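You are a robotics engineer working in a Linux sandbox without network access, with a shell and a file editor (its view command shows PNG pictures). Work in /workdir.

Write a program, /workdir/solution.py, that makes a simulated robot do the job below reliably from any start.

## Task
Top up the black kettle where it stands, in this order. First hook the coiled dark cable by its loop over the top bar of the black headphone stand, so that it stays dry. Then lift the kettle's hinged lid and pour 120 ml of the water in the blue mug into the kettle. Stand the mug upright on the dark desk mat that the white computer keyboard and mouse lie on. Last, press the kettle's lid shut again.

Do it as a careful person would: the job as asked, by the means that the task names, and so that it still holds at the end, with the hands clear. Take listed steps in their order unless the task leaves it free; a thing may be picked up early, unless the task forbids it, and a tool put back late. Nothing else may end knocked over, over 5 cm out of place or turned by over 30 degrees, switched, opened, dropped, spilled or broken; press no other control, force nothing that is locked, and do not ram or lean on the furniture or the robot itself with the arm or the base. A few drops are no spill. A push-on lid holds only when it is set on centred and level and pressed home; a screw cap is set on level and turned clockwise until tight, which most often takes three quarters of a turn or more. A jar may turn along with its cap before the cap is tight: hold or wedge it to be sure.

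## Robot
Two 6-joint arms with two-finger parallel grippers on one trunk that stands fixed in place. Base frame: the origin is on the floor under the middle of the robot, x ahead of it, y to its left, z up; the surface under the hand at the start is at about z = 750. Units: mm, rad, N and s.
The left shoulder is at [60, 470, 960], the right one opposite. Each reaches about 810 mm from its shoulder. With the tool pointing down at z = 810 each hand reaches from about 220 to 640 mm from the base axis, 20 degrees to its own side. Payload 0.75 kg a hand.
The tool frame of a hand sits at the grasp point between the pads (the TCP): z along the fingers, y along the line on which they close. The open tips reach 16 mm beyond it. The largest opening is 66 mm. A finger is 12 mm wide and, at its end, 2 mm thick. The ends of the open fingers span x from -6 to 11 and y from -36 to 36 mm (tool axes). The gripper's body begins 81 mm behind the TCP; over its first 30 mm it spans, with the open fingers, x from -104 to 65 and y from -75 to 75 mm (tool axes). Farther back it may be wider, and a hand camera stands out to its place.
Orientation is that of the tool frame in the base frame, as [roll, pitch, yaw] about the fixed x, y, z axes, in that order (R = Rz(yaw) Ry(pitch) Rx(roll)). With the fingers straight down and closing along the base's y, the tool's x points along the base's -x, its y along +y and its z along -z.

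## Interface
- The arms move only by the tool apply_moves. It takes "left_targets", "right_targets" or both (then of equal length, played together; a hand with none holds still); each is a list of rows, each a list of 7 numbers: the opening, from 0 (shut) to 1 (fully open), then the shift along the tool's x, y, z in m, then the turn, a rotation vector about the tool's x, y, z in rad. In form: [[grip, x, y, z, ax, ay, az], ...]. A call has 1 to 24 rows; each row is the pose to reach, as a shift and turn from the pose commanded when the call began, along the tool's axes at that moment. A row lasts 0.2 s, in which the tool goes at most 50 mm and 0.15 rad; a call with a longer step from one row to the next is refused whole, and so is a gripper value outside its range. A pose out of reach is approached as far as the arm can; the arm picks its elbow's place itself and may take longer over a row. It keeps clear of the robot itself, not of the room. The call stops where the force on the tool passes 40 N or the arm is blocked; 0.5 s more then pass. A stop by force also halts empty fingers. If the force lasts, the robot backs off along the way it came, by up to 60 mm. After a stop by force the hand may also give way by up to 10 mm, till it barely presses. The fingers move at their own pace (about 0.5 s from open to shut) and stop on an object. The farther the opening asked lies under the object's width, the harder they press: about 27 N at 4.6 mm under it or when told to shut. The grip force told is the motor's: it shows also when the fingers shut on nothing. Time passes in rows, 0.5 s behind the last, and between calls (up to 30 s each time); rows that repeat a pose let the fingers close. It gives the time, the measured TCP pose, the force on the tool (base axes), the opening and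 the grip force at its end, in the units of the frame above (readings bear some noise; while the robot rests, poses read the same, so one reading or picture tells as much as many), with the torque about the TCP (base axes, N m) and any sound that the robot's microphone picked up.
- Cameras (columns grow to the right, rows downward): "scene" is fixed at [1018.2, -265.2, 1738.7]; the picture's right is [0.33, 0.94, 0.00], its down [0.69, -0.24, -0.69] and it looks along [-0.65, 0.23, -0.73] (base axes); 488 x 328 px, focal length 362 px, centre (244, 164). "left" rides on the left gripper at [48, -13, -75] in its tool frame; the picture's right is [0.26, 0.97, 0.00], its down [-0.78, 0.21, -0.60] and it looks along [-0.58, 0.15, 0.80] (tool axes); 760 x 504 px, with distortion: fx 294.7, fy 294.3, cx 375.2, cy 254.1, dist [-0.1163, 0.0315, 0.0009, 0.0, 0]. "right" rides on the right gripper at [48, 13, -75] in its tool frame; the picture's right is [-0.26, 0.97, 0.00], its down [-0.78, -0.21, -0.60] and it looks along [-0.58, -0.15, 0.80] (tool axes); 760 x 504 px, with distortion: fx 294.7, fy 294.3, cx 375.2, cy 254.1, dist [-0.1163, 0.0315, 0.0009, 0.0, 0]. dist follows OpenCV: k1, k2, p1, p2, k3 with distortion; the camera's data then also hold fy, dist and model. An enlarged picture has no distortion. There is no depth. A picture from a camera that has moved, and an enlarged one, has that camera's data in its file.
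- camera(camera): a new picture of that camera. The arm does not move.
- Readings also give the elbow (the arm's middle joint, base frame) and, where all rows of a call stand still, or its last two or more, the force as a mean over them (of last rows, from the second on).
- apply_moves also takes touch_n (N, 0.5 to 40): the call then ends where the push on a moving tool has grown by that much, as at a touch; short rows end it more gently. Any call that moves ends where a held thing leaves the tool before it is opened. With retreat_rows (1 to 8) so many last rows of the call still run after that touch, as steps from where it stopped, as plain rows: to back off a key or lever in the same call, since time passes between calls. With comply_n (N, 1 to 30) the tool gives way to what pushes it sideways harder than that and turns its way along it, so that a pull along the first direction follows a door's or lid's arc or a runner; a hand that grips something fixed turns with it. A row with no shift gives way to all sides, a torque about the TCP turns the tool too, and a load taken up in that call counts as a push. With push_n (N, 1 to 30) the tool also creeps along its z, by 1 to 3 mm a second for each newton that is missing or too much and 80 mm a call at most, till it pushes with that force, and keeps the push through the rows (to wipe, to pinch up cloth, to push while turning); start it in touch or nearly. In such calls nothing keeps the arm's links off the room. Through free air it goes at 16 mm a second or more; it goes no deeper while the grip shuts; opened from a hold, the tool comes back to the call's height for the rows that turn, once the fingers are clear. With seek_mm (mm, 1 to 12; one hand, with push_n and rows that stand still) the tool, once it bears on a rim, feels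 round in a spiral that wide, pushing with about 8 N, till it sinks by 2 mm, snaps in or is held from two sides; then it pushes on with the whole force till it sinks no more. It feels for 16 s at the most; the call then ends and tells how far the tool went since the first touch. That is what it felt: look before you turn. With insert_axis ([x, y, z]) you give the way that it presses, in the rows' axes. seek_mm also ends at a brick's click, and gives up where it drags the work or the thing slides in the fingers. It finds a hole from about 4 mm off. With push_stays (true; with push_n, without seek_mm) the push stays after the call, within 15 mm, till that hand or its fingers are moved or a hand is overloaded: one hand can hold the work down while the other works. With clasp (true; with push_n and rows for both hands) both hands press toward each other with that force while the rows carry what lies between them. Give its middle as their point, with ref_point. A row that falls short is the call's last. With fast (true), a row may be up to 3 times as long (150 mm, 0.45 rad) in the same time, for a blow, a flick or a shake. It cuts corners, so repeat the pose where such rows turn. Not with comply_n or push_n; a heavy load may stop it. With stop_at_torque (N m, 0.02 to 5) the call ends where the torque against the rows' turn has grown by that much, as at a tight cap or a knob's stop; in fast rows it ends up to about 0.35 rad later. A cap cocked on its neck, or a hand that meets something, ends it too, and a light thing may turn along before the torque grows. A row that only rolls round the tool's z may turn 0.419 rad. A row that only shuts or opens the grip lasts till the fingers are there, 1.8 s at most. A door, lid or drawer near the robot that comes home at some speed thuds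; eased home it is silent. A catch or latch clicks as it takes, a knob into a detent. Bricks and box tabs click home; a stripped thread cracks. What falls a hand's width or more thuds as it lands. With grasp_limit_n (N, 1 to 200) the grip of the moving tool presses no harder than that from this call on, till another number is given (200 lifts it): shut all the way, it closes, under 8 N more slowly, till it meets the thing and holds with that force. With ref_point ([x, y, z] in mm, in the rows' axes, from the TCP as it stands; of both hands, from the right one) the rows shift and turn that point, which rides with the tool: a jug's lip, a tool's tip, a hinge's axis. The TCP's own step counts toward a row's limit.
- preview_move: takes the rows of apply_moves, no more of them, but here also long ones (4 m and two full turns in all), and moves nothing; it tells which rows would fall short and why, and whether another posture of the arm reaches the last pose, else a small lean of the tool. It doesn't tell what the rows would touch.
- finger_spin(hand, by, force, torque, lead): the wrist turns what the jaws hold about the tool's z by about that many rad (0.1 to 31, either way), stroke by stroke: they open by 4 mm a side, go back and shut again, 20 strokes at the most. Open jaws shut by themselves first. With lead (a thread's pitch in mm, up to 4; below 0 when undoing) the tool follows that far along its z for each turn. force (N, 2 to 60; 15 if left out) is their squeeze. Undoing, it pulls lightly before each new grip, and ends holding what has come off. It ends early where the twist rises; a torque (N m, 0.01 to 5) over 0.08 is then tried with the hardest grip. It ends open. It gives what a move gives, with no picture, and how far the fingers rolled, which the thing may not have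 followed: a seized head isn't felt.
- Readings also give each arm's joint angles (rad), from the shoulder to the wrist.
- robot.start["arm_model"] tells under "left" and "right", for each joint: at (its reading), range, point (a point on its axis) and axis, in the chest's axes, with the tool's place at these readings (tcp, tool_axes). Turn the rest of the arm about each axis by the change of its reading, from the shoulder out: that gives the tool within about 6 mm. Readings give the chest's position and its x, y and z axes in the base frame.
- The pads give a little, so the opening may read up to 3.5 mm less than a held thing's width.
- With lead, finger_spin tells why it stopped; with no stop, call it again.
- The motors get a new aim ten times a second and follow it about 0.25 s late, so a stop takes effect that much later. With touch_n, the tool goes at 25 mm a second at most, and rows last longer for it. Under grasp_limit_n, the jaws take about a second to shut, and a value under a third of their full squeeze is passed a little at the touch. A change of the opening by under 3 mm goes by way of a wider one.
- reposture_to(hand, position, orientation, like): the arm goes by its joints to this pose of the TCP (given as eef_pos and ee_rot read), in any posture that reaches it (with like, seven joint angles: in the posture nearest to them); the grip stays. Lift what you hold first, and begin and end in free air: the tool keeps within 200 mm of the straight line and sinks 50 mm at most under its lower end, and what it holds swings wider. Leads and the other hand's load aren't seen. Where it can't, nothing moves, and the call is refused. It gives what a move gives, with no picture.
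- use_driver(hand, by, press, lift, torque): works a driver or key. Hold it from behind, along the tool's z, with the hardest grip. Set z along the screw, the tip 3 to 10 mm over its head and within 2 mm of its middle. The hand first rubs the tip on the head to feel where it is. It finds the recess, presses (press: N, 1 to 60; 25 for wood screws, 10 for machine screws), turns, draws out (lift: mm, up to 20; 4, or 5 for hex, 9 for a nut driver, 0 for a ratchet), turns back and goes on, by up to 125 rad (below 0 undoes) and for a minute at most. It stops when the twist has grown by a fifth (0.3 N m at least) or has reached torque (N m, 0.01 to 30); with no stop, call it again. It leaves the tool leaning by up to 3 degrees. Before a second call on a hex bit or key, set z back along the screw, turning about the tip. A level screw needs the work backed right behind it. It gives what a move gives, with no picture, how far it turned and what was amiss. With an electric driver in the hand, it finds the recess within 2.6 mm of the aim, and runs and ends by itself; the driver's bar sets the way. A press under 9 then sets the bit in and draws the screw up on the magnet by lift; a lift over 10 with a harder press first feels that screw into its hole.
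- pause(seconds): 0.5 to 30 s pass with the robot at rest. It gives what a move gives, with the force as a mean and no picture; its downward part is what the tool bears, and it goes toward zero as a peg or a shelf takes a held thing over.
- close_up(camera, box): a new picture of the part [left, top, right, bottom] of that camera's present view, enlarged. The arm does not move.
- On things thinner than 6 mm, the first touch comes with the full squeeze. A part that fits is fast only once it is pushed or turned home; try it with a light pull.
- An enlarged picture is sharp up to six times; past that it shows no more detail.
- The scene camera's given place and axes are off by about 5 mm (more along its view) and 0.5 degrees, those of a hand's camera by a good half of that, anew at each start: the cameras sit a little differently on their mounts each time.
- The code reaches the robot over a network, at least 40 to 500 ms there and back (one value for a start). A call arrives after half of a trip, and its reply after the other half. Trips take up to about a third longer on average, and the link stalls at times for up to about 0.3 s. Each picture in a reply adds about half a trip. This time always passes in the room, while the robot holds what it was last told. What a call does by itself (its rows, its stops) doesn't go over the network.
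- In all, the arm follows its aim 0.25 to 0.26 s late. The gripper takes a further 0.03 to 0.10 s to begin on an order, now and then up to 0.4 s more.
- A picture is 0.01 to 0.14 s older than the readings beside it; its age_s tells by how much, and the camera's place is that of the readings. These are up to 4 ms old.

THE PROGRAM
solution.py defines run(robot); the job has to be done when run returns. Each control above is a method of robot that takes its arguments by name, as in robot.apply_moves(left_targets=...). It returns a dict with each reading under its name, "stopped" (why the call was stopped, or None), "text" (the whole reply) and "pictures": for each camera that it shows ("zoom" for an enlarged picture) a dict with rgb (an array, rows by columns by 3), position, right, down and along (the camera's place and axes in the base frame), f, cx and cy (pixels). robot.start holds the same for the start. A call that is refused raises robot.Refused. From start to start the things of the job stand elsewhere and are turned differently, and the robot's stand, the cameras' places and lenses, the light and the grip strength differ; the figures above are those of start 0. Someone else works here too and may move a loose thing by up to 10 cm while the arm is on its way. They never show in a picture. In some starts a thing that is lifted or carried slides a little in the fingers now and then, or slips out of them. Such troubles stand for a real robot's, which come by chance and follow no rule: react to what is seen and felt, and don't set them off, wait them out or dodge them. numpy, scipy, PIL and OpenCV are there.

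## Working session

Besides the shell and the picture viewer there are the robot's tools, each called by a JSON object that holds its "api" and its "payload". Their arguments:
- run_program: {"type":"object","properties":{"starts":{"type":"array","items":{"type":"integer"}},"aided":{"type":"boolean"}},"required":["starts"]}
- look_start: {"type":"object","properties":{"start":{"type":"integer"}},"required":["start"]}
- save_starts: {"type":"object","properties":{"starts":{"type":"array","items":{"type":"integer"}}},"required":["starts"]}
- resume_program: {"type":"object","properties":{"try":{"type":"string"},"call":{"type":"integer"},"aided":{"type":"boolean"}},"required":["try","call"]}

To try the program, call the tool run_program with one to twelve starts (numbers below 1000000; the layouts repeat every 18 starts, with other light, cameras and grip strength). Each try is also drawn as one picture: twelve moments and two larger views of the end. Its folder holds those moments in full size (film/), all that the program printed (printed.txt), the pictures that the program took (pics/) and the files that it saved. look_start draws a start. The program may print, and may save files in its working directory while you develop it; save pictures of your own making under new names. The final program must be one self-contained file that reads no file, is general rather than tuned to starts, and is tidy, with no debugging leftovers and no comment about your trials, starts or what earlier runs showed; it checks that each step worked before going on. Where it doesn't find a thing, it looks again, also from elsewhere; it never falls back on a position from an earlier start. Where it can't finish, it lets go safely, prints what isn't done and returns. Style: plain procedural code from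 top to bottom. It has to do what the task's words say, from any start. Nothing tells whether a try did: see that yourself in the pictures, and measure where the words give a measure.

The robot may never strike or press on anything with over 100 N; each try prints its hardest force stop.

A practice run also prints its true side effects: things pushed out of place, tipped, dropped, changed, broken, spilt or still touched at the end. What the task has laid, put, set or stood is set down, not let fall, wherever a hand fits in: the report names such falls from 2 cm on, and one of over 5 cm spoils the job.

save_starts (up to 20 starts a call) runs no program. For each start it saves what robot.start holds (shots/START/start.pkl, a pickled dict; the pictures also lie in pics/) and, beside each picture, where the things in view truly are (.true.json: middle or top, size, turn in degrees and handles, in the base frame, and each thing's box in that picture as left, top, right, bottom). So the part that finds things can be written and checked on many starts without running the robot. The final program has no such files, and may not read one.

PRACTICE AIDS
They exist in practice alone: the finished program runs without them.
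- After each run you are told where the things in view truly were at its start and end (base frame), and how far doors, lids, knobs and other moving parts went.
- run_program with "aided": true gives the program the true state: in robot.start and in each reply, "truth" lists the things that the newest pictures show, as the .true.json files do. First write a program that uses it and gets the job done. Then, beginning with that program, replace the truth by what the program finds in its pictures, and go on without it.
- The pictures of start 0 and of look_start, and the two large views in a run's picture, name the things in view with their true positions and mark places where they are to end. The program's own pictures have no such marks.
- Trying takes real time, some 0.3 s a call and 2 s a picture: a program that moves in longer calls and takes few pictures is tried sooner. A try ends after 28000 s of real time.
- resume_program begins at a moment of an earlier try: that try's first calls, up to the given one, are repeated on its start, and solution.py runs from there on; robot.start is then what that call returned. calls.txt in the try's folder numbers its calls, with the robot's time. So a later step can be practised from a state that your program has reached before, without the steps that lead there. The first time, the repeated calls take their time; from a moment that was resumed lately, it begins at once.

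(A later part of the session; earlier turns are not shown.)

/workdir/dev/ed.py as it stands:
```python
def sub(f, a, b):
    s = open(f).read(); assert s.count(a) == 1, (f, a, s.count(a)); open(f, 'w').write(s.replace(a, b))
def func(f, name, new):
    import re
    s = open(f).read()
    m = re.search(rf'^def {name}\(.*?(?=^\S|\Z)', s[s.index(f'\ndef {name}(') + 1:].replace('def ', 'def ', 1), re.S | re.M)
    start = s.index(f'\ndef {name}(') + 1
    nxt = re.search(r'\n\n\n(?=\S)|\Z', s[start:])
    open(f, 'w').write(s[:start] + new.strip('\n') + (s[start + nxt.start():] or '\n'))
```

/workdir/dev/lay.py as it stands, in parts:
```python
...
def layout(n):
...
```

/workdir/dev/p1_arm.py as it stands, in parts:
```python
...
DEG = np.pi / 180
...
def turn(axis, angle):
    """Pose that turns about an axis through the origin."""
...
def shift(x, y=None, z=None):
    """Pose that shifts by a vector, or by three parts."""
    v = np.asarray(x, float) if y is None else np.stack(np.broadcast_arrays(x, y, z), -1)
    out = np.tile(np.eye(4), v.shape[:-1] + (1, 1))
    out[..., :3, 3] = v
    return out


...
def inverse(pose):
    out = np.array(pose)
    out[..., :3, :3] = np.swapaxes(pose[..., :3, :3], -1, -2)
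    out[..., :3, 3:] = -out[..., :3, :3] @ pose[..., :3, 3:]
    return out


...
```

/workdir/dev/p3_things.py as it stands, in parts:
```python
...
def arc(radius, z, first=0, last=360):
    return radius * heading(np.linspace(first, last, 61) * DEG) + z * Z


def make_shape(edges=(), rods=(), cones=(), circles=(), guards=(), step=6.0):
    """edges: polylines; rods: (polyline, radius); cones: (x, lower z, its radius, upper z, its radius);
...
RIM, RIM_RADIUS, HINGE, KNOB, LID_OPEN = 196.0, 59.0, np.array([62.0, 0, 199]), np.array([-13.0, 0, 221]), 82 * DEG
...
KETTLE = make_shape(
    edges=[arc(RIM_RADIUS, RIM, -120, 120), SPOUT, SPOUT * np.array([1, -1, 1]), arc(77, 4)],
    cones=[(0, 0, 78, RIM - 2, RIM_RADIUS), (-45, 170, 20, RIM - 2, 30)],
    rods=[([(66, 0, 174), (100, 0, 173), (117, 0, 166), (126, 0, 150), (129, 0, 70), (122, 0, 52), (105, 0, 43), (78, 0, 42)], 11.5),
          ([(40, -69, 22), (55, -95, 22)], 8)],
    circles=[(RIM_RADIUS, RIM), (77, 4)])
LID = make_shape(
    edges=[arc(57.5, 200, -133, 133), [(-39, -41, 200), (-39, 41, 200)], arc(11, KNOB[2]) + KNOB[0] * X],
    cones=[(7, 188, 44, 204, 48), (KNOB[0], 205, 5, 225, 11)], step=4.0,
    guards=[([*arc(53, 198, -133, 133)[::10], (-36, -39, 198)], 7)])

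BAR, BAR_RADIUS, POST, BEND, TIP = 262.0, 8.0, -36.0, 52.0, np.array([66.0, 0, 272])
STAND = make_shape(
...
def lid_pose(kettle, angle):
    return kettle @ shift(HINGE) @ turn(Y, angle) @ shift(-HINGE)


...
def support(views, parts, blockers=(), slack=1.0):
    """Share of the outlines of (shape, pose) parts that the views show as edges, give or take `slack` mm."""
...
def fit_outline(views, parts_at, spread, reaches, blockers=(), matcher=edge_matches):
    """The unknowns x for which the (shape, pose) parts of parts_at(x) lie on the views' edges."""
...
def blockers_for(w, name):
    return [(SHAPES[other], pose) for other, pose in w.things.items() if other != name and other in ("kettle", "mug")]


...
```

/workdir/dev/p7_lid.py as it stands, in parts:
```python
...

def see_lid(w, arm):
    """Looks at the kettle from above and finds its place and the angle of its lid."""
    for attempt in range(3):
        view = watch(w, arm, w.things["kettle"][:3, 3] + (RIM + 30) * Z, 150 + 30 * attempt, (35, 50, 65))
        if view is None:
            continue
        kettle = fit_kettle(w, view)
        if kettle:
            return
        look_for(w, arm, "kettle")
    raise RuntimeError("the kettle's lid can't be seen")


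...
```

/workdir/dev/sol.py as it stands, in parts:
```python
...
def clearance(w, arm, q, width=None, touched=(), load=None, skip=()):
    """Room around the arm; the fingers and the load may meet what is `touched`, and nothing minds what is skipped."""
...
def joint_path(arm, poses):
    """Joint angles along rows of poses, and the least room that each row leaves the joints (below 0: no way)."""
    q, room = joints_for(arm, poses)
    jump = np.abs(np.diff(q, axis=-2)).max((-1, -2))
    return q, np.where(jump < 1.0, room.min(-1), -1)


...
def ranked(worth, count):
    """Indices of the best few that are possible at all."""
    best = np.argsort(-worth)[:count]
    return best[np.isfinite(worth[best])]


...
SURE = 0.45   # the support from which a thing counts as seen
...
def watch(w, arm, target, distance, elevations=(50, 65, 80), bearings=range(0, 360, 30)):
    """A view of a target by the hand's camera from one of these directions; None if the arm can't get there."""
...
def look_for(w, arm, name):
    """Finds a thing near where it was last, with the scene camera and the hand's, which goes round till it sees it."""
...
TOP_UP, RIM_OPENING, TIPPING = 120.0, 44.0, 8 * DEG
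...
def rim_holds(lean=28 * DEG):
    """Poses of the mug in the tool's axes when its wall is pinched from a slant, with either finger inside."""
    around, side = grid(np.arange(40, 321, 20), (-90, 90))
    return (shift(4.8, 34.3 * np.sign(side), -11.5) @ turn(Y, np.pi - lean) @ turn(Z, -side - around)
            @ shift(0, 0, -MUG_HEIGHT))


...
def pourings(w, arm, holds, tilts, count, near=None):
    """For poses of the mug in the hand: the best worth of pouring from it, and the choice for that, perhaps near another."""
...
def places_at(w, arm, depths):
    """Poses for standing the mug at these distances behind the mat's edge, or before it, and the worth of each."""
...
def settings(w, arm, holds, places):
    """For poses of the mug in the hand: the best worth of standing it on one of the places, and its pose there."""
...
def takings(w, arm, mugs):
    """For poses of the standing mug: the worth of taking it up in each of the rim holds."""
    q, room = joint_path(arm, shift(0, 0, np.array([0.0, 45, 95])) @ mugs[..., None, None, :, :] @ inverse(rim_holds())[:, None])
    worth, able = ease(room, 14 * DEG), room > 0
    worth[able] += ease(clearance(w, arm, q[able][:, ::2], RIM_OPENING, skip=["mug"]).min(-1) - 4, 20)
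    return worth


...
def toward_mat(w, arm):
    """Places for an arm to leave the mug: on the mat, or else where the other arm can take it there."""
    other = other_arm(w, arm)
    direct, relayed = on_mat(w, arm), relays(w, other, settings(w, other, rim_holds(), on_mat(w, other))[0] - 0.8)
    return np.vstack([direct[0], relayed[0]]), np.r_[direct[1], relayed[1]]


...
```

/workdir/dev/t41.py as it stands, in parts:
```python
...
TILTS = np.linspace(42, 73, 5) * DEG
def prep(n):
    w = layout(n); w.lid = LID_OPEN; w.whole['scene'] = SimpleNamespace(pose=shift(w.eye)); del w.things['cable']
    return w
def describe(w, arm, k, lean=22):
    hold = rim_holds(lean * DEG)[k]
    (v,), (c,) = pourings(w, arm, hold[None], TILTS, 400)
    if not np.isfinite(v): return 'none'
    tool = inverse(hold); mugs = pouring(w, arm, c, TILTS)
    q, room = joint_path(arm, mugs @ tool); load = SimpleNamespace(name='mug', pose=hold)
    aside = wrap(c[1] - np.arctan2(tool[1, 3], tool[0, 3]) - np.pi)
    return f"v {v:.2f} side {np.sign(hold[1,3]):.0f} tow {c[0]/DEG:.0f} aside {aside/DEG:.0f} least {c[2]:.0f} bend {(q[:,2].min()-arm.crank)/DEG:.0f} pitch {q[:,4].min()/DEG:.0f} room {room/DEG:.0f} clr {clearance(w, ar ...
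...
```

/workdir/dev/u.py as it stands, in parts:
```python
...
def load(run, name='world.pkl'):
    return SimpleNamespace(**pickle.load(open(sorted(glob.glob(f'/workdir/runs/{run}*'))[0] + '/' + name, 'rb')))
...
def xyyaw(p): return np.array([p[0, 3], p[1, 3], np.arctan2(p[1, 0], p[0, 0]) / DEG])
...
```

```bash
cd /workdir/dev; cat lay.py t41.py; python3 - <<'EOF'
from ed import *
sub('p3_things.py', '''    guards=[([*arc(53, 198, -133, 133)[::10], (-36, -39, 198)], 7)])
''', '''    guards=[([*arc(53, 198, -133, 133)[::10], (-36, -39, 198)], 7)])
LID_KNOB = make_shape(edges=[arc(11, KNOB[2]) + KNOB[0] * X], cones=LID.cones[1:], step=2.0)
''')
func('p7_lid.py', 'fit_kettle', '''
def lid_support(view, kettle, angle):
    """A lid that is nearly shut counts only as far as its knob shows, as its edge is much like the kettle's rim."""
    whole, knob = (support([view], [(shape, lid_pose(kettle, angle))], [(KETTLE, kettle)], 2) for shape in (LID, LID_KNOB))
    return whole if angle > 20 * DEG else min(whole, 2 * knob)


def fit_kettle(w, view):
    """Fits the kettle's place and the angle of its lid to a view, if it shows them; in doubt the lid is as it was."""
    def parts(x):
        kettle = shift(x[:3]) @ body @ turn(Z, x[3])
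        return [(KETTLE, kettle), (LID, lid_pose(kettle, angle + x[4]))]
    body, angle, blockers = w.things["kettle"], w.lid, blockers_for(w, "kettle")
    body = parts(fit_outline([view], lambda x: parts(x)[:1], [8, 8, 2, 0.1, 0.1], (7, 4, 2.5), blockers))[0][1]
    angle = max(np.arange(0, 86, 2) * DEG, key=lambda a: lid_support(view, body, a) + 0.15 * np.exp(-((a - w.lid) / 0.3) ** 2))
    x = fit_outline([view], parts, [4, 4, 2, 0.05, 0.05], (4, 2.5, 1.5), blockers)
    if support([view], parts(x), blockers, 1.5) < SURE - 0.05:
        return False
    w.things["kettle"], w.lid = parts(x)[0][1], angle + x[4]
    return True
''')
func('p7_lid.py', 'see_lid', '''
def see_lid(w, arm):
    """Looks at the kettle from above and finds its place and the angle of its lid."""
    for attempt in range(3):
        view = watch(w, arm, w.things["kettle"][:3, 3] + (RIM + 30) * Z, 150 + 30 * attempt, (35, 50, 65))
        if view and fit_kettle(w, view):
            return
        look_for(w, arm, "kettle")
    raise RuntimeError("the kettle's lid can't be seen")
''')
EOF
./build.sh; cat > t74.py <<'EOF'
from u import *
data = pickle.load(open('/tmp/lid.pkl', 'rb'))
for prior in ('right', 'wrong'):
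    rows = []
    for run, v, true in data:
        w = SimpleNamespace(things=dict(v.things), lid=(80 if (true > 45) == (prior == 'right') else 0) * DEG)
        if prior == 'wrong' and v.camera == 'scene': continue
        ok = fit_kettle(w, v); v.cache = {}
        rows.append((run, v.call, v.camera, ok, true, w.lid / DEG))
    print(prior, 'unseen', [r[:3] for r in rows if not r[3]])
    print(' err', np.round(np.percentile([r[5] - r[4] for r in rows if r[3]], [0, 2, 10, 50, 90, 98, 100]), 1), 'shut', np.round([r[5] for r in rows if r[3] and r[4] < 5], 1))
    print(' bad', [r for r in rows if r[3] and abs(r[5] - r[4]) > 6])
EOF
python3 t74.py
```

```text
from u import *
BASE_MAT = load('017_start0', 'open_lid.pkl').mat
def layout(n):
    start = pickle.load(open(f'/workdir/shots/{n}/start.pkl', 'rb'))
    tr = {}
    for f in glob.glob(f'/workdir/shots/{n}/pics/*.true.json'):
        for t in json.load(open(f))['things']: tr[t['name'] + (' top' if 'top' in t else '')] = t
    w = make_world(SimpleNamespace(start=start))
    w.things = truth_of(tr)
    if 'desk mat' in tr:
        c = tr['desk mat']['centre']
        m = BASE_MAT; d = np.array([c[0] - 716, c[1] - 305, 0])
        edge = m.edge + d; along = edge @ np.cross(Z, m.inward)
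        w.mat = SimpleNamespace(edge=m.edge + d * X, inward=m.inward, ends=(m.ends[0] + d[1], m.ends[1]), clutter=ndimage.shift(m.clutter, d[:2] / CELL, order=0, mode='nearest'))
    p = start['pictures']['scene']; w.eye = np.array(p['position'])
    for arm in w.arms.values():
        arm.motors = rest_joints(arm); arm.read = tool_at(arm, arm.motors)
    w.truth = tr
    return w
if __name__ == '__main__':
    for n in range(18):
        w = layout(n)
        print(n, {k: xyyaw(p).round().astype(int).tolist() for k, p in w.things.items()}, w.mat and (w.mat.edge[0].round(), w.mat.ends), w.eye)
from lay import *
import sol
TILTS = np.linspace(42, 73, 5) * DEG
def prep(n):
    w = layout(n); w.lid = LID_OPEN; w.whole['scene'] = SimpleNamespace(pose=shift(w.eye)); del w.things['cable']
    return w
def describe(w, arm, k, lean=22):
    hold = rim_holds(lean * DEG)[k]
    (v,), (c,) = pourings(w, arm, hold[None], TILTS, 400)
    if not np.isfinite(v): return 'none'
    tool = inverse(hold); mugs = pouring(w, arm, c, TILTS)
    q, room = joint_path(arm, mugs @ tool); load = SimpleNamespace(name='mug', pose=hold)
    aside = wrap(c[1] - np.arctan2(tool[1, 3], tool[0, 3]) - np.pi)
    return f"v {v:.2f} side {np.sign(hold[1,3]):.0f} tow {c[0]/DEG:.0f} aside {aside/DEG:.0f} least {c[2]:.0f} bend {(q[:,2].min()-arm.crank)/DEG:.0f} pitch {q[:,4].min()/DEG:.0f} room {room/DEG:.0f} clr {clearance(w, arm, q, 14, touched=['kettle'], load=load).min():.0f} hid {hidden_share(w, arm, q[-2], mugs[-2]):.2f}"
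if __name__ == '__main__':
  for n in map(int, sys.argv[1:]):
    w = prep(n); t0 = time.time()
    near, ways = nearest_arm(w, "mug"), []
    for arm in w.arms.values():
        ends = toward_mat(w, arm)
        p = pourings(w, arm, rim_holds(22 * DEG), TILTS, 150)[0]; s = settings(w, arm, rim_holds(), ends)
        uses = p + s[0]
        d = takings(w, arm, w.things["mug"]) + uses
        ways.append((d.max(), arm.hand, 'direct', d.argmax(), s[1][d.argmax()][:2, 3].round()))
        places = relays(w, arm, uses)
        s2 = settings(w, near, rim_holds(), places)
        worth = takings(w, near, w.things["mug"]) + s2[0]
        at = s2[1][worth.argmax()]
        k = (takings(w, arm, at) + uses).argmax() if np.isfinite(worth.max()) else 0
        ways.append((worth.max() - 0.6, arm.hand, at[:2, 3].round(), k, s[1][k][:2, 3].round()))
    best = max(ways, key=lambda x: x[0])
    print(n, xyyaw(w.things['kettle']).round(), [round(float(x[0]), 1) for x in ways], best[1], best[2], '->', best[4], describe(w, w.arms[best[1]], best[3]), '| 15deg:', describe(w, w.arms[best[1]], best[3], 15)[:7], f'{time.time() - t0:.0f}s', flush=True)
1901 ../solution.py
right unseen [('025_start33', 84, 'right'), ('025_start34', 115, 'left')]
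 err [-6.6 -3.9 -2.2 -0.3  2.1  3.   3.5] shut [ 0.9  0.3  0.8  0.5 -0.9 -1.4 -0.3 -0.2  1.7  2.1 -0.1  0.7  0.3 -1.5  1.2  0.6  2.1  1.9  0.8]
 bad [('024_start6', 119, 'scene', True, 81.8, np.float64(75.60549695327302)), ('024_start6', 126, 'scene', True, 81.8, np.float64(75.1587409593393))]
wrong unseen [('025_start33', 84, 'right'), ('025_start34', 115, 'left')]
 err [-5.5 -4.  -2.4 -0.5  1.6  2.2  2.5] shut [ 0.9  0.3  0.8  0.5 -0.9 -1.4 -0.3 -0.2  1.7  2.1 -0.1  0.7  0.3 -1.5  1.2  0.6  2.1  1.9  0.8]
 bad []
```

```bash
cd /workdir/dev; (python3 t41.py 0 1 2 3 4 5 6 7 8 > a.out 2>&1 &) ; python3 t41.py 9 10 11 12 13 14 15 16 17 > b.out 2>&1; sleep 5; cat a.out b.out; python3 -c "
from lay import *
w = layout(0)
for a in w.arms.values(): print(a.hand, a.low/DEG, a.high/DEG, a.upper, a.fore, a.reach, a.crank/DEG, a.shoulder)"
```

```text
0 [434. -72. 104.] [-inf, -inf, -inf, -2.0] right [310.  62.] -> [311.  92.] v -0.39 side -1 tow 176 aside -24 least 80 bend 64 pitch 35 room 20 clr 30 hid 0.00 | 15deg: v -0.54 16s
1 [420. -90. -90.] [-0.7, -1.3, -inf, -1.8] left direct -> [599. 219.] v -0.71 side 1 tow 184 aside -36 least 30 bend 52 pitch 47 room 10 clr 21 hid 0.00 | 15deg: v -1.59 19s
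2 [365. -36. -64.] [-0.2, -0.8, -inf, -3.3] left direct -> [650. 429.] v -0.24 side 1 tow 216 aside -24 least 30 bend 56 pitch 76 room 13 clr 26 hid 0.00 | 15deg: v -0.55 20s
3 [381. -22.  -2.] [-0.5, -1.1, -inf, -4.2] left direct -> [650. 479.] v -0.54 side -1 tow 56 aside 24 least 55 bend 73 pitch 46 room 13 clr 21 hid 0.00 | 15deg: v -0.63 19s
4 [420. -40. -90.] [-0.3, -0.9, -inf, -2.3] left direct -> [600. 419.] v -0.26 side 1 tow 200 aside -24 least 55 bend 57 pitch 56 room 14 clr 29 hid 0.00 | 15deg: v -0.50 19s
5 [415.   6. 177.] [-1.6, -2.2, -inf, -4.2] left direct -> [650. 409.] v -1.57 side 1 tow 136 aside -24 least 105 bend 52 pitch 22 room 8 clr 23 hid 0.62 | 15deg: v -1.78 18s
6 [ 375.   10. -169.] [-0.5, -1.1, -inf, -4.7] left direct -> [601. 579.] v -0.47 side 1 tow 128 aside -12 least 80 bend 59 pitch 30 room 16 clr 24 hid 0.12 | 15deg: v -0.86 18s
7 [443.   1. 174.] [-1.5, -2.1, -inf, -4.2] left direct -> [650. 409.] v -1.51 side 1 tow 128 aside -48 least 105 bend 51 pitch 26 room 10 clr 19 hid 0.00 | 15deg: v -2.01 16s
8 [470. -40. -90.] [-0.4, -1.0, -inf, -2.7] left direct -> [650. 419.] v -0.37 side 1 tow 192 aside -36 least 30 bend 56 pitch 48 room 13 clr 27 hid 0.00 | 15deg: v -1.15 15s
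9 [370.  41. -79.] [-0.2, -0.8, -inf, -3.8] left direct -> [601. 589.] v -0.22 side 1 tow 200 aside -24 least 30 bend 87 pitch 52 room 25 clr 25 hid 0.00 | 15deg: v -0.30 19s
10 [352. -31. 159.] [-1.6, -2.2, -inf, -4.9] left direct -> [599. 299.] v -1.57 side 1 tow 120 aside -36 least 105 bend 54 pitch 29 room 12 clr 19 hid 0.62 | 15deg: v -2.10 20s
11 [ 339. -104. -122.] [-0.7, -1.3, -1.2, -1.6] left direct -> [600. 459.] v -0.73 side 1 tow 176 aside -36 least 30 bend 61 pitch 44 room 18 clr 18 hid 0.00 | 15deg: v -1.33 19s
12 [307. -60.  45.] [-0.7, -1.3, -inf, -1.7] left direct -> [601. 579.] v -0.66 side -1 tow 112 aside 24 least 80 bend 56 pitch 28 room 13 clr 21 hid 0.00 | 15deg: v -1.12 21s
13 [352.   9. -20.] [-0.3, -0.9, -inf, -inf] left direct -> [650. 409.] v -0.26 side -1 tow 56 aside 24 least 55 bend 85 pitch 44 room 16 clr 28 hid 0.00 | 15deg: v -0.40 19s
14 [ 393.   36. -172.] [-0.5, -1.1, -inf, -3.7] left direct -> [601. 589.] v -0.49 side 1 tow 128 aside -12 least 80 bend 61 pitch 33 room 17 clr 23 hid 0.00 | 15deg: v -0.72 19s
15 [420.  10. -90.] [-0.2, -0.8, -inf, -3.0] left direct -> [600. 439.] v -0.25 side 1 tow 200 aside -24 least 55 bend 72 pitch 51 room 18 clr 29 hid 0.00 | 15deg: v -0.44 21s
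16 [ 365.   72. -167.] [-0.5, -1.9, -inf, -3.7] left direct -> [601. 589.] v -0.51 side 1 tow 136 aside -0 least 80 bend 73 pitch 24 room 10 clr 27 hid 0.00 | 15deg: v -0.60 15s
17 [354. -54. 106.] [-2.5, -3.1, -inf, -3.7] left direct -> [600. 359.] v -2.47 side -1 tow 48 aside 36 least 105 bend 51 pitch 60 room 9 clr 8 hid 0.00 | 15deg: v -2.53 14s
left [-175. -104.    2. -175. -105. -175.] [175.  70. 178. 175. 126. 175.] 305.8098919263404 300.0066332599998 199.7060339599182 11.21460107478408 [ 60. 470. 960.]
right [-175. -104.    2. -175. -105. -175.] [175.  70. 178. 175. 126. 175.] 305.88747931224646 299.9366099695068 199.71154197992664 11.23672626412172 [  60. -470.  960.]
```

```bash
cd /workdir/dev; cat > t75.py <<'EOF'
from t41 import *
for n in map(int, sys.argv[1:]):
    w = prep(n); print(n, xyyaw(w.things['kettle']).round(), xyyaw(w.things['mug']).round())
    for arm in w.arms.values():
        for lean in (-50, -35, -20, 0, 22, 38, 52):
            holds = rim_holds(lean * DEG)
            ks = [14, 15]
            p = pourings(w, arm, holds[ks], TILTS, 300)[0]
            print('  ', arm.hand, lean, describe(w, arm, ks[p.argmax()], lean), flush=True)
EOF
(python3 t75.py 17 10 0 > a.out 2>&1 &) ; python3 t75.py 5 7 1 > b.out 2>&1; sleep 8; cat a.out b.out
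```

```text
17 [354. -54. 106.] [369. 311.  71.]
   left -50 none
   left -35 v -2.43 side 1 tow 128 aside 36 least 105 bend 53 pitch 41 room 10 clr 8 hid 0.00
   left -20 v -2.86 side 1 tow 128 aside 36 least 105 bend 45 pitch 31 room 5 clr 8 hid 0.00
   left 0 none
   left 22 v -2.74 side -1 tow 128 aside 48 least 105 bend 47 pitch 34 room 6 clr 9 hid 0.00
   left 38 none
   left 52 none
   right -50 v -0.51 side 1 tow 160 aside 24 least 80 bend 106 pitch 51 room 36 clr 31 hid 0.00
   right -35 v -0.68 side 1 tow 168 aside 24 least 80 bend 100 pitch 41 room 27 clr 25 hid 0.00
   right -20 v -0.77 side 1 tow 168 aside 36 least 105 bend 86 pitch 57 room 31 clr 27 hid 0.00
   right 0 v -0.85 side 1 tow 168 aside 36 least 105 bend 66 pitch 76 room 22 clr 27 hid 0.00
   right 22 v -0.83 side -1 tow 184 aside -48 least 80 bend 64 pitch 44 room 20 clr 24 hid 0.00
   right 38 v -0.70 side -1 tow 168 aside 36 least 80 bend 104 pitch 40 room 26 clr 31 hid 0.00
   right 52 v -0.56 side -1 tow 160 aside 36 least 80 bend 108 pitch 55 room 35 clr 34 hid 0.00
10 [352. -31. 159.] [317. 177. 143.]
   left -50 v -3.19 side -1 tow 112 aside -12 least 80 bend 44 pitch 66 room 3 clr 12 hid 0.38
   left -35 v -2.83 side -1 tow 112 aside -48 least 105 bend 68 pitch 34 room 7 clr 8 hid 0.25
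   left -20 v -2.68 side -1 tow 120 aside -36 least 105 bend 59 pitch 23 room 3 clr 14 hid 0.50
   left 0 v -2.23 side -1 tow 144 aside -48 least 105 bend 45 pitch 26 room 4 clr 19 hid 0.38
   left 22 v -1.98 side 1 tow 120 aside -48 least 105 bend 61 pitch 26 room 12 clr 14 hid 0.50
   left 38 v -1.67 side 1 tow 128 aside -36 least 105 bend 67 pitch 33 room 19 clr 15 hid 0.38
   left 52 v -1.48 side 1 tow 120 aside -36 least 105 bend 60 pitch 51 room 16 clr 14 hid 0.12
   right -50 v -1.60 side 1 tow 176 aside 24 least 105 bend 100 pitch 31 room 17 clr 12 hid 0.00
   right -35 v -1.66 side 1 tow 184 aside -48 least 80 bend 63 pitch 27 room 13 clr 33 hid 0.00
   right -20 v -1.36 side 1 tow 192 aside 24 least 105 bend 82 pitch 29 room 15 clr 18 hid 0.00
   right 0 v -1.02 side 1 tow 208 aside 36 least 105 bend 64 pitch 31 room 17 clr 22 hid 0.00
   right 22 v -1.32 side -1 tow 184 aside -36 least 105 bend 54 pitch 43 room 11 clr 42 hid 0.00
   right 38 v -0.85 side -1 tow 168 aside -48 least 80 bend 58 pitch 47 room 15 clr 32 hid 0.00
   right 52 v -0.76 side -1 tow 208 aside 36 least 80 bend 98 pitch 34 room 11 clr 26 hid 0.00
0 [434. -72. 104.] [ 378.  247. -116.]
   left -50 none
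   left -35 v -4.14 side 1 tow 128 aside 48 least 105 bend 41 pitch 27 room 1 clr 6 hid 0.00
   left -20 none
   left 0 none
   left 22 none
   left 38 none
   left 52 none
   right -50 v -0.51 side 1 tow 160 aside 24 least 80 bend 99 pitch 41 room 27 clr 32 hid 0.00
   right -35 v -0.64 side 1 tow 168 aside 24 least 80 bend 93 pitch 31 room 17 clr 26 hid 0.00
   right -20 v -0.76 side 1 tow 168 aside 36 least 105 bend 79 pitch 49 room 33 clr 28 hid 0.00
   right 0 v -0.86 side 1 tow 168 aside 36 least 105 bend 57 pitch 68 room 14 clr 28 hid 0.00
   right 22 v -0.96 side -1 tow 168 aside 48 least 105 bend 84 pitch 45 room 31 clr 27 hid 0.00
   right 38 v -0.71 side -1 tow 168 aside 36 least 80 bend 97 pitch 29 room 15 clr 29 hid 0.00
5 [415.   6. 177.] [359. 192. -38.]
   left -50 v -3.76 side -1 tow 120 aside -12 least 80 bend 44 pitch 65 room 3 clr 9 hid 0.62
   left -35 v -2.86 side -1 tow 176 aside -24 least 105 bend 77 pitch 19 room 5 clr 8 hid 0.00
   left -20 v -2.34 side -1 tow 168 aside -24 least 105 bend 64 pitch 26 room 12 clr 9 hid 0.00
   left 0 v -2.22 side -1 tow 160 aside -48 least 105 bend 44 pitch 37 room 3 clr 19 hid 0.12
   left 22 v -2.95 side 1 tow 136 aside -36 least 105 bend 59 pitch 19 room 5 clr 18 hid 0.75
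   left 38 v -1.92 side 1 tow 136 aside -36 least 105 bend 66 pitch 32 room 18 clr 17 hid 0.75
   left 52 v -1.26 side 1 tow 144 aside -36 least 105 bend 73 pitch 35 room 21 clr 21 hid 0.50
   right -50 v -3.04 side 1 tow 184 aside 24 least 105 bend 82 pitch 18 room 4 clr 8 hid 0.00
   right -35 v -2.23 side 1 tow 176 aside 24 least 105 bend 73 pitch 30 room 16 clr 8 hid 0.00
   right -20 v -2.04 side 1 tow 192 aside 24 least 105 bend 61 pitch 27 room 13 clr 11 hid 0.00
   right 0 v -2.71 side 1 tow 208 aside 48 least 105 bend 40 pitch 28 room 0 clr 19 hid 0.00
   right 22 v -1.97 side -1 tow 232 aside 36 least 80 bend 57 pitch 27 room 13 clr 12 hid 0.00
   right 38 v -1.22 side -1 tow 224 aside 36 least 80 bend 68 pitch 31 room 17 clr 16 hid 0.00
   right 52 v -0.94 side -1 tow 216 aside 36 least 105 bend 71 pitch 34 room 20 clr 22 hid 0.00
7 [443.   1. 174.] [313. 223.   0.]
   left -50 v -2.97 side -1 tow 128 aside -24 least 105 bend 49 pitch 51 room 2 clr 10 hid 0.00
   left -35 v -2.80 side -1 tow 128 aside -24 least 105 bend 50 pitch 40 room 3 clr 10 hid 0.00
   left -20 v -2.45 side -1 tow 128 aside -36 least 105 bend 49 pitch 23 room 8 clr 9 hid 0.00
   left 0 none
   left 22 v -2.19 side 1 tow 136 aside -36 least 105 bend 49 pitch 20 room 6 clr 19 hid 0.00
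   left 38 v -1.34 side 1 tow 136 aside -36 least 105 bend 57 pitch 34 room 15 clr 18 hid 0.00
   left 52 v -1.21 side 1 tow 136 aside -36 least 105 bend 58 pitch 43 room 15 clr 18 hid 0.00
   right -50 v -3.32 side 1 tow 232 aside 12 least 80 bend 43 pitch 58 room 1 clr 12 hid 0.12
   right -35 v -2.21 side 1 tow 176 aside 24 least 105 bend 70 pitch 27 room 13 clr 8 hid 0.00
   right -20 v -2.10 side 1 tow 192 aside 24 least 105 bend 57 pitch 24 room 10 clr 12 hid 0.00
   right 0 none
   right 22 v -2.51 side -1 tow 224 aside 36 least 105 bend 50 pitch 20 room 6 clr 14 hid 0.25
   right 38 v -1.38 side -1 tow 216 aside 36 least 105 bend 64 pitch 24 room 10 clr 20 hid 0.00
   right 52 v -0.98 side -1 tow 208 aside 36 least 105 bend 70 pitch 28 room 14 clr 22 hid 0.00
1 [420. -90. -90.] [384. 203.  38.]
   left -50 v -0.52 side -1 tow 208 aside -24 least 80 bend 58 pitch 59 room 15 clr 31 hid 0.00
   left -35 v -1.07 side -1 tow 200 aside -24 least 80 bend 50 pitch 55 room 8 clr 24 hid 0.00
   left -20 v -2.69 side -1 tow 192 aside -36 least 30 bend 41 pitch 63 room 1 clr 16 hid 0.00
   left 0 none
   left 22 v -2.16 side 1 tow 184 aside -36 least 80 bend 48 pitch 49 room 7 clr 15 hid 0.00
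   left 38 v -0.86 side 1 tow 200 aside -36 least 80 bend 56 pitch 52 room 13 clr 24 hid 0.00
   left 52 v -0.56 side 1 tow 208 aside -36 least 80 bend 60 pitch 61 room 17 clr 30 hid 0.00
   right -50 v -4.44 side -1 tow 216 aside -12 least 105 bend 60 pitch 70 room 1 clr 7 hid 0.00
   right -35 v -1.93 side -1 tow 248 aside 48 least 80 bend 51 pitch 28 room 9 clr 29 hid 0.12
   right -20 v -2.13 side -1 tow 232 aside 48 least 105 bend 48 pitch 25 room 7 clr 33 hid 0.25
   right 0 v -1.56 side -1 tow 280 aside -36 least 105 bend 59 pitch 62 room 16 clr 19 hid 0.62
   right 22 v -1.79 side 1 tow 232 aside 36 least 80 bend 50 pitch 26 room 8 clr 18 hid 0.12
   right 38 v -1.37 side 1 tow 232 aside -36 least 105 bend 81 pitch 38 room 24 clr 17 hid 0.00
   right 52 v -1.24 side 1 tow 232 aside -36 least 105 bend 82 pitch 49 room 35 clr 17 hid 0.00
```

```bash
cd /workdir/dev; cat > t76.py <<'EOF'
from t41 import *
for n in map(int, sys.argv[1:]):
    w = prep(n); print(n, xyyaw(w.things['kettle']).round(), xyyaw(w.things['mug']).round())
    L, R = w.arms['left'], w.arms['right']
    ends = toward_mat(w, R)
    p = pourings(w, R, rim_holds(22 * DEG), TILTS, 150)[0]; s = settings(w, R, rim_holds(), ends)
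    print(' pour', p); print(' set', s[0])
    poses, worth = places_at(w, R, (-290, -265, -242, -215, -185, -150, -110, -70, 58))
    k = np.abs(poses[:, 1, 3]) < 250; poses, worth = poses[k], worth[k]
    t = takings(w, R, poses)
    tot = worth + (t + p).max(-1)
    done = set()
    for i in ranked(tot, 300):
        key = tuple(poses[i, :2, 3].round())
        if key in done: continue
        done.add(key); h = (t[i] + p).argmax()
        q, room = joint_path(R, shift(0, 0, np.array([0.0, 45, 95])) @ poses[i] @ inverse(rim_holds()[h]))
        same = np.all(np.abs(poses[:, :2, 3] - poses[i, :2, 3]) < 1, 1) & np.isfinite(tot)
        sl = settings(w, L, rim_holds(), (poses[same], tot[same]))[0]
        print('  ', xyyaw(poses[i]).round(), 'place %.2f take %.2f pour %.2f' % (worth[i], t[i, h], p[h]), 'room %.0f bend %.0f clr %.0f' % (room / DEG, (q[:, 2].min() - R.crank) / DEG, clearance(w, R, q[::2], RIM_OPENING, skip=['mug']).min()), 'left', round((takings(w, L, w.things['mug']) + sl).max(), 2))
EOF
python3 t76.py 17 10 5 0
```

```text
17 [354. -54. 106.] [369. 311.  71.]
 pour [-0.34 -1.39 -0.34 -1.39 -0.34 -1.39 -0.34 -1.39 -0.42 -1.39 -0.41 -1.39 -0.51 -0.9  -0.83  -inf -0.56 -2.57 -0.34  -inf -0.34  -inf -0.34  -inf -0.34  -inf -0.34 -1.66 -0.34 -1.39]
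 set [-2.28 -1.08 -1.23 -1.08 -1.19 -1.08 -1.19 -1.08 -1.19 -1.08 -1.19 -1.08 -1.19 -1.08 -1.19 -1.08 -1.19 -1.19 -1.19 -1.83 -1.19 -2.22 -1.19 -1.61 -1.19 -1.1  -1.19 -1.08 -1.19 -1.08]
   [ 286. -208.  -40.] place -0.00 take -0.00 pour -0.34 room 30 bend 104 clr 32 left -inf
   [ 316. -209. -100.] place -0.00 take -0.00 pour -0.34 room 21 bend 106 clr 40 left -inf
   [ 391. -209.  -40.] place -0.00 take -0.00 pour -0.34 room 20 bend 64 clr 30 left -inf
   [ 351. -209. -160.] place -0.00 take -0.00 pour -0.34 room 20 bend 111 clr 33 left -inf
   [ 259. -178.  -40.] place -0.00 take -0.00 pour -0.34 room 26 bend 105 clr 25 left -inf
   [ 259. -208.  -40.] place -0.00 take -0.00 pour -0.34 room 27 bend 109 clr 50 left -inf
   [ 431. -210.  160.] place -0.07 take -0.00 pour -0.34 room 19 bend 99 clr 33 left -inf
   [ 431. -180.  180.] place -0.15 take -0.04 pour -0.34 room 13 bend 55 clr 20 left -inf
   [ 286. -178.  -80.] place -0.21 take -0.00 pour -0.34 room 17 bend 108 clr 37 left -inf
   [ 259. -148. -120.] place -0.52 take -0.06 pour -0.34 room 18 bend 114 clr 19 left -inf
   [237.  62.  40.] place -0.58 take -0.06 pour -0.34 room 21 bend 65 clr 19 left -1.29
   [238.  92.  40.] place -0.57 take -0.09 pour -0.34 room 12 bend 54 clr 19 left -1.31
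   [ 236. -178.  -40.] place -0.67 take -0.00 pour -0.34 room 24 bend 109 clr 33 left -inf
   [ 236. -208.  -40.] place -0.68 take -0.00 pour -0.34 room 25 bend 113 clr 50 left -inf
   [ 391. -179.  -60.] place -0.68 take -0.00 pour -0.34 room 23 bend 68 clr 30 left -inf
   [ 236. -148.  -40.] place -0.65 take -0.03 pour -0.34 room 12 bend 111 clr 26 left -2.79
   [ 236. -118.  -40.] place -0.64 take -0.06 pour -0.34 room 21 bend 110 clr 19 left -1.95
   [ 316. -179.  -40.] place -0.71 take -0.00 pour -0.34 room 20 bend 102 clr 32 left -inf
   [238. 122.  40.] place -0.56 take -0.20 pour -0.34 room 9 bend 51 clr 19 left -1.3
   [237.   2.  60.] place -0.75 take -0.12 pour -0.34 room 22 bend 83 clr 17 left -1.56
   [237.  32. 100.] place -0.60 take -0.26 pour -0.51 room 19 bend 65 clr 14 left -1.72
   [ 559.  -90. -140.] place -0.89 take -0.17 pour -0.34 room 8 bend 50 clr 25 left -inf
   [261.  92.  60.] place -0.87 take -0.35 pour -0.34 room 10 bend 52 clr 13 left -1.87
   [260.  32. 140.] place -0.95 take -0.28 pour -0.34 room 9 bend 51 clr 16 left -1.87
   [560. -60. -20.] place -0.19 take -0.93 pour -0.90 room 0 bend 41 clr 25 left -inf
   [261. 122.  20.] place -0.17 take -1.02 pour -0.90 room 10 bend 52 clr 5 left -2.21
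10 [352. -31. 159.] [317. 177. 143.]
 pour [-0.55  -inf -0.56  -inf -0.55  -inf -0.58  -inf -0.53 -1.35 -0.6  -1.81 -0.68 -1.81 -1.39  -inf -1.47 -2.86 -1.96 -1.82 -1.96 -2.14 -0.62  -inf -0.63  -inf -0.56  -inf -0.57  -inf]
 set [-1.66 -0.93 -1.14 -0.93 -1.14 -0.93 -1.14 -0.93 -1.14 -0.93 -1.14 -0.93 -1.14 -0.93 -1.14 -0.93 -1.14 -1.04 -1.14 -1.68 -1.14 -2.94 -1.14 -1.59 -1.14 -1.11 -1.14 -0.93 -1.19 -0.93]
   [ 286. -208.   80.] place -0.00 take -0.00 pour -0.53 room 36 bend 97 clr 23 left -inf
   [ 316. -209.  100.] place -0.01 take -0.00 pour -0.53 room 39 bend 102 clr 23 left -inf
   [ 259. -178.  -40.] place -0.00 take -0.00 pour -0.55 room 15 bend 112 clr 31 left -inf
   [ 286. -178.  120.] place -0.00 take -0.00 pour -0.55 room 34 bend 91 clr 23 left -inf
   [ 259. -208.  -40.] place -0.00 take -0.00 pour -0.55 room 16 bend 116 clr 27 left -inf
   [ 316. -179.  180.] place -0.02 take -0.00 pour -0.55 room 37 bend 96 clr 23 left -inf
   [ 259. -148. -120.] place -0.06 take -0.00 pour -0.53 room 14 bend 108 clr 35 left -inf
   [ 351. -179.  140.] place -0.07 take -0.00 pour -0.53 room 23 bend 106 clr 33 left -inf
   [ 391. -179.  -20.] place -0.20 take -0.01 pour -0.55 room 16 bend 59 clr 23 left -inf
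   [ 431. -150. -120.] place -0.28 take -0.00 pour -0.55 room 14 bend 92 clr 25 left -inf
   [ 351. -209.  120.] place -0.38 take -0.00 pour -0.53 room 33 bend 105 clr 30 left -inf
   [ 286. -148.  140.] place -0.48 take -0.06 pour -0.53 room 29 bend 107 clr 19 left -inf
   [ 431. -180.  160.] place -0.53 take -0.00 pour -0.55 room 36 bend 88 clr 23 left -inf
   [ 236. -148. -100.] place -0.66 take -0.00 pour -0.53 room 24 bend 104 clr 26 left -inf
   [ 236. -208.  -40.] place -0.68 take -0.00 pour -0.53 room 41 bend 93 clr 27 left -inf
   [ 236. -178.  -40.] place -0.67 take -0.02 pour -0.55 room 12 bend 116 clr 46 left -inf
   [ 236. -118.  -40.] place -0.64 take -0.06 pour -0.57 room 21 bend 110 clr 19 left -inf
   [236. -88. -40.] place -0.80 take -0.06 pour -0.57 room 24 bend 104 clr 19 left -inf
   [ 259. -118.  -40.] place -0.84 take -0.06 pour -0.56 room 27 bend 103 clr 19 left -3.17
   [559. -90. 160.] place -0.89 take -0.17 pour -0.53 room 8 bend 50 clr 25 left -inf
   [560. -60. 160.] place -0.19 take -0.94 pour -0.53 room 1 bend 41 clr 21 left -inf
   [ 238.  152. -100.] place -0.55 take -1.64 pour -0.56 room 1 bend 41 clr 6 left -2.8
5 [415.   6. 177.] [359. 192. -38.]
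 pour [-1.07 -2.52 -1.07 -2.52 -1.07 -2.52 -1.15 -2.52 -1.28 -2.52 -2.16 -2.52 -3.35 -2.52 -1.97 -3.03 -1.85  -inf -1.54  -inf -1.13  -inf -1.07 -2.9  -1.07 -3.72 -1.07 -2.52 -1.07 -2.52]
 set [-1.71 -1.52 -1.71 -1.52 -1.71 -1.53 -1.71 -1.53 -1.8  -1.55 -1.81 -1.71 -1.8  -1.91 -1.7  -1.79 -1.71 -1.63 -1.71 -1.54 -1.71 -1.52 -1.76 -1.52 -1.76 -1.53 -1.76 -1.53 -1.76 -1.53]
   [ 261. -158.  -20.] place -0.00 take -0.00 pour -1.07 room 38 bend 86 clr 30 left -inf
   [ 309. -158.  120.] place -0.00 take -0.00 pour -1.07 room 35 bend 83 clr 35 left -inf
   [ 309. -128.  -80.] place -0.00 take -0.00 pour -1.07 room 19 bend 96 clr 50 left -inf
   [ 336. -158.  -80.] place -0.00 take -0.00 pour -1.07 room 22 bend 96 clr 29 left -inf
   [ 286. -158.  -60.] place -0.00 take -0.00 pour -1.07 room 29 bend 97 clr 46 left -inf
   [ 336. -128.  140.] place -0.00 take -0.00 pour -1.07 room 35 bend 82 clr 25 left -inf
   [ 286. -128.  -80.] place -0.00 take -0.00 pour -1.07 room 17 bend 100 clr 50 left -inf
   [ 366. -159.  160.] place -0.00 take -0.00 pour -1.07 room 38 bend 94 clr 44 left -inf
   [ 401. -159.  180.] place -0.00 take -0.00 pour -1.07 room 25 bend 95 clr 38 left -inf
   [261. -98. -80.] place -0.00 take -0.00 pour -1.07 room 14 bend 99 clr 41 left -2.0
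   [ 261. -128.  -60.] place -0.00 take -0.00 pour -1.07 room 26 bend 97 clr 48 left -1.78
   [286. -98. -80.] place -0.00 take -0.00 pour -1.07 room 17 bend 95 clr 27 left -1.76
   [ 441. -159.  160.] place -0.00 take -0.00 pour -1.07 room 35 bend 82 clr 23 left -inf
   [309. -98. -40.] place -0.04 take -0.01 pour -1.07 room 19 bend 91 clr 22 left -1.92
   [262. -68. -40.] place -0.02 take -0.06 pour -1.07 room 25 bend 91 clr 19 left -1.8
   [287. -68. -20.] place -0.08 take -0.06 pour -1.07 room 29 bend 90 clr 19 left -1.92
   [ 366. -129.  180.] place -0.14 take -0.00 pour -1.07 room 28 bend 95 clr 33 left -inf
   [ 441. -129.  -40.] place -0.33 take -0.00 pour -1.07 room 28 bend 83 clr 23 left -inf
   [ 401. -129.    0.] place -0.40 take -0.00 pour -1.07 room 28 bend 90 clr 29 left -inf
   [ 481. -160.  -60.] place -0.07 take -0.38 pour -1.07 room 29 bend 75 clr 12 left -inf
   [ 336.  -98. -140.] place -0.63 take -0.00 pour -1.07 room 32 bend 92 clr 25 left -3.43
   [ 481. -130. -160.] place -0.09 take -0.56 pour -1.07 room 29 bend 75 clr 9 left -inf
0 [434. -72. 104.] [ 378.  247. -116.]
 pour [-0.39 -1.27 -0.39 -1.27 -0.39 -1.27 -0.39 -1.27 -0.39 -1.27 -0.39 -1.27 -0.48 -1.37 -0.96  -inf -0.69  -inf -0.56  -inf -0.56  -inf -0.47  -inf -0.47  -inf -0.42  -inf -0.39 -1.42]
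 set [-1.02 -0.81 -1.02 -0.8  -1.02 -0.8  -1.02 -0.8  -1.02 -0.8  -1.02 -0.8  -1.03 -0.86 -1.02 -1.11 -1.02 -1.09 -1.02 -0.99 -1.02 -0.85 -1.02 -0.8  -1.02 -0.81 -1.27 -0.8  -1.28 -0.8 ]
   [ 261. -178.  -40.] place -0.00 take -0.00 pour -0.39 room 27 bend 104 clr 44 left -inf
   [ 309. -178.  -60.] place -0.00 take -0.00 pour -0.39 room 20 bend 104 clr 41 left -inf
   [ 261. -148.  -60.] place -0.00 take -0.00 pour -0.39 room 14 bend 107 clr 48 left -1.35
   [ 286. -148. -120.] place -0.00 take -0.00 pour -0.39 room 17 bend 103 clr 30 left -inf
   [ 286. -178. -120.] place -0.00 take -0.00 pour -0.39 room 17 bend 108 clr 50 left -inf
   [ 286. -208. -100.] place -0.00 take -0.00 pour -0.39 room 30 bend 104 clr 50 left -inf
   [ 336. -208. -100.] place -0.00 take -0.00 pour -0.39 room 35 bend 94 clr 28 left -inf
   [ 309. -208. -100.] place -0.00 take -0.00 pour -0.39 room 32 bend 100 clr 38 left -inf
   [ 261. -208. -100.] place -0.00 take -0.00 pour -0.39 room 27 bend 108 clr 50 left -inf
   [ 261. -118.  -60.] place -0.00 take -0.00 pour -0.39 room 14 bend 103 clr 26 left -0.7
   [ 286. -118.  100.] place -0.00 take -0.00 pour -0.39 room 17 bend 60 clr 27 left -0.67
   [ 288.   92. -120.] place -0.00 take -0.00 pour -0.39 room 13 bend 59 clr 27 left -0.39
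   [ 263.   92. -100.] place -0.00 take -0.00 pour -0.39 room 17 bend 62 clr 23 left -0.4
   [ 262.   62. -100.] place -0.00 take -0.00 pour -0.39 room 17 bend 71 clr 23 left -0.4
   [ 366. -209.  120.] place -0.00 take -0.00 pour -0.39 room 33 bend 103 clr 44 left -inf
   [ 262.   32. -100.] place -0.00 take -0.01 pour -0.39 room 13 bend 80 clr 23 left -0.4
   [310.  62. 160.] place -0.00 take -0.04 pour -0.39 room 15 bend 58 clr 20 left -0.43
   [ 310.   32. -140.] place -0.00 take -0.04 pour -0.39 room 23 bend 68 clr 20 left -0.5
   [ 287.   62. -100.] place -0.00 take -0.04 pour -0.39 room 22 bend 67 clr 20 left -0.43
   [ 287.   32. -120.] place -0.00 take -0.04 pour -0.39 room 22 bend 76 clr 20 left -0.43
   [ 287.    2. -100.] place -0.00 take -0.04 pour -0.39 room 19 bend 84 clr 20 left -0.43
   [ 287.  -28. -100.] place -0.00 take -0.04 pour -0.39 room 15 bend 91 clr 20 left -0.44
   [311.  92. 180.] place -0.00 take -0.05 pour -0.39 room 12 bend 54 clr 21 left -0.44
   [286. -88.  60.] place -0.06 take -0.00 pour -0.39 room 14 bend 57 clr 29 left -0.47
   [262. -28. -60.] place -0.00 take -0.06 pour -0.39 room 24 bend 81 clr 19 left -0.7
   [262.   2. -40.] place -0.00 take -0.06 pour -0.39 room 25 bend 81 clr 19 left -0.69
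   [261. -88. -60.] place -0.00 take -0.06 pour -0.39 room 26 bend 96 clr 19 left -0.64
   [262. -58. -60.] place -0.00 take -0.06 pour -0.39 room 25 bend 89 clr 19 left -0.66
   [287. -58.  80.] place -0.07 take -0.00 pour -0.39 room 14 bend 57 clr 23 left -0.47
   [ 309. -148.  140.] place -0.09 take -0.00 pour -0.39 room 34 bend 81 clr 36 left -inf
```

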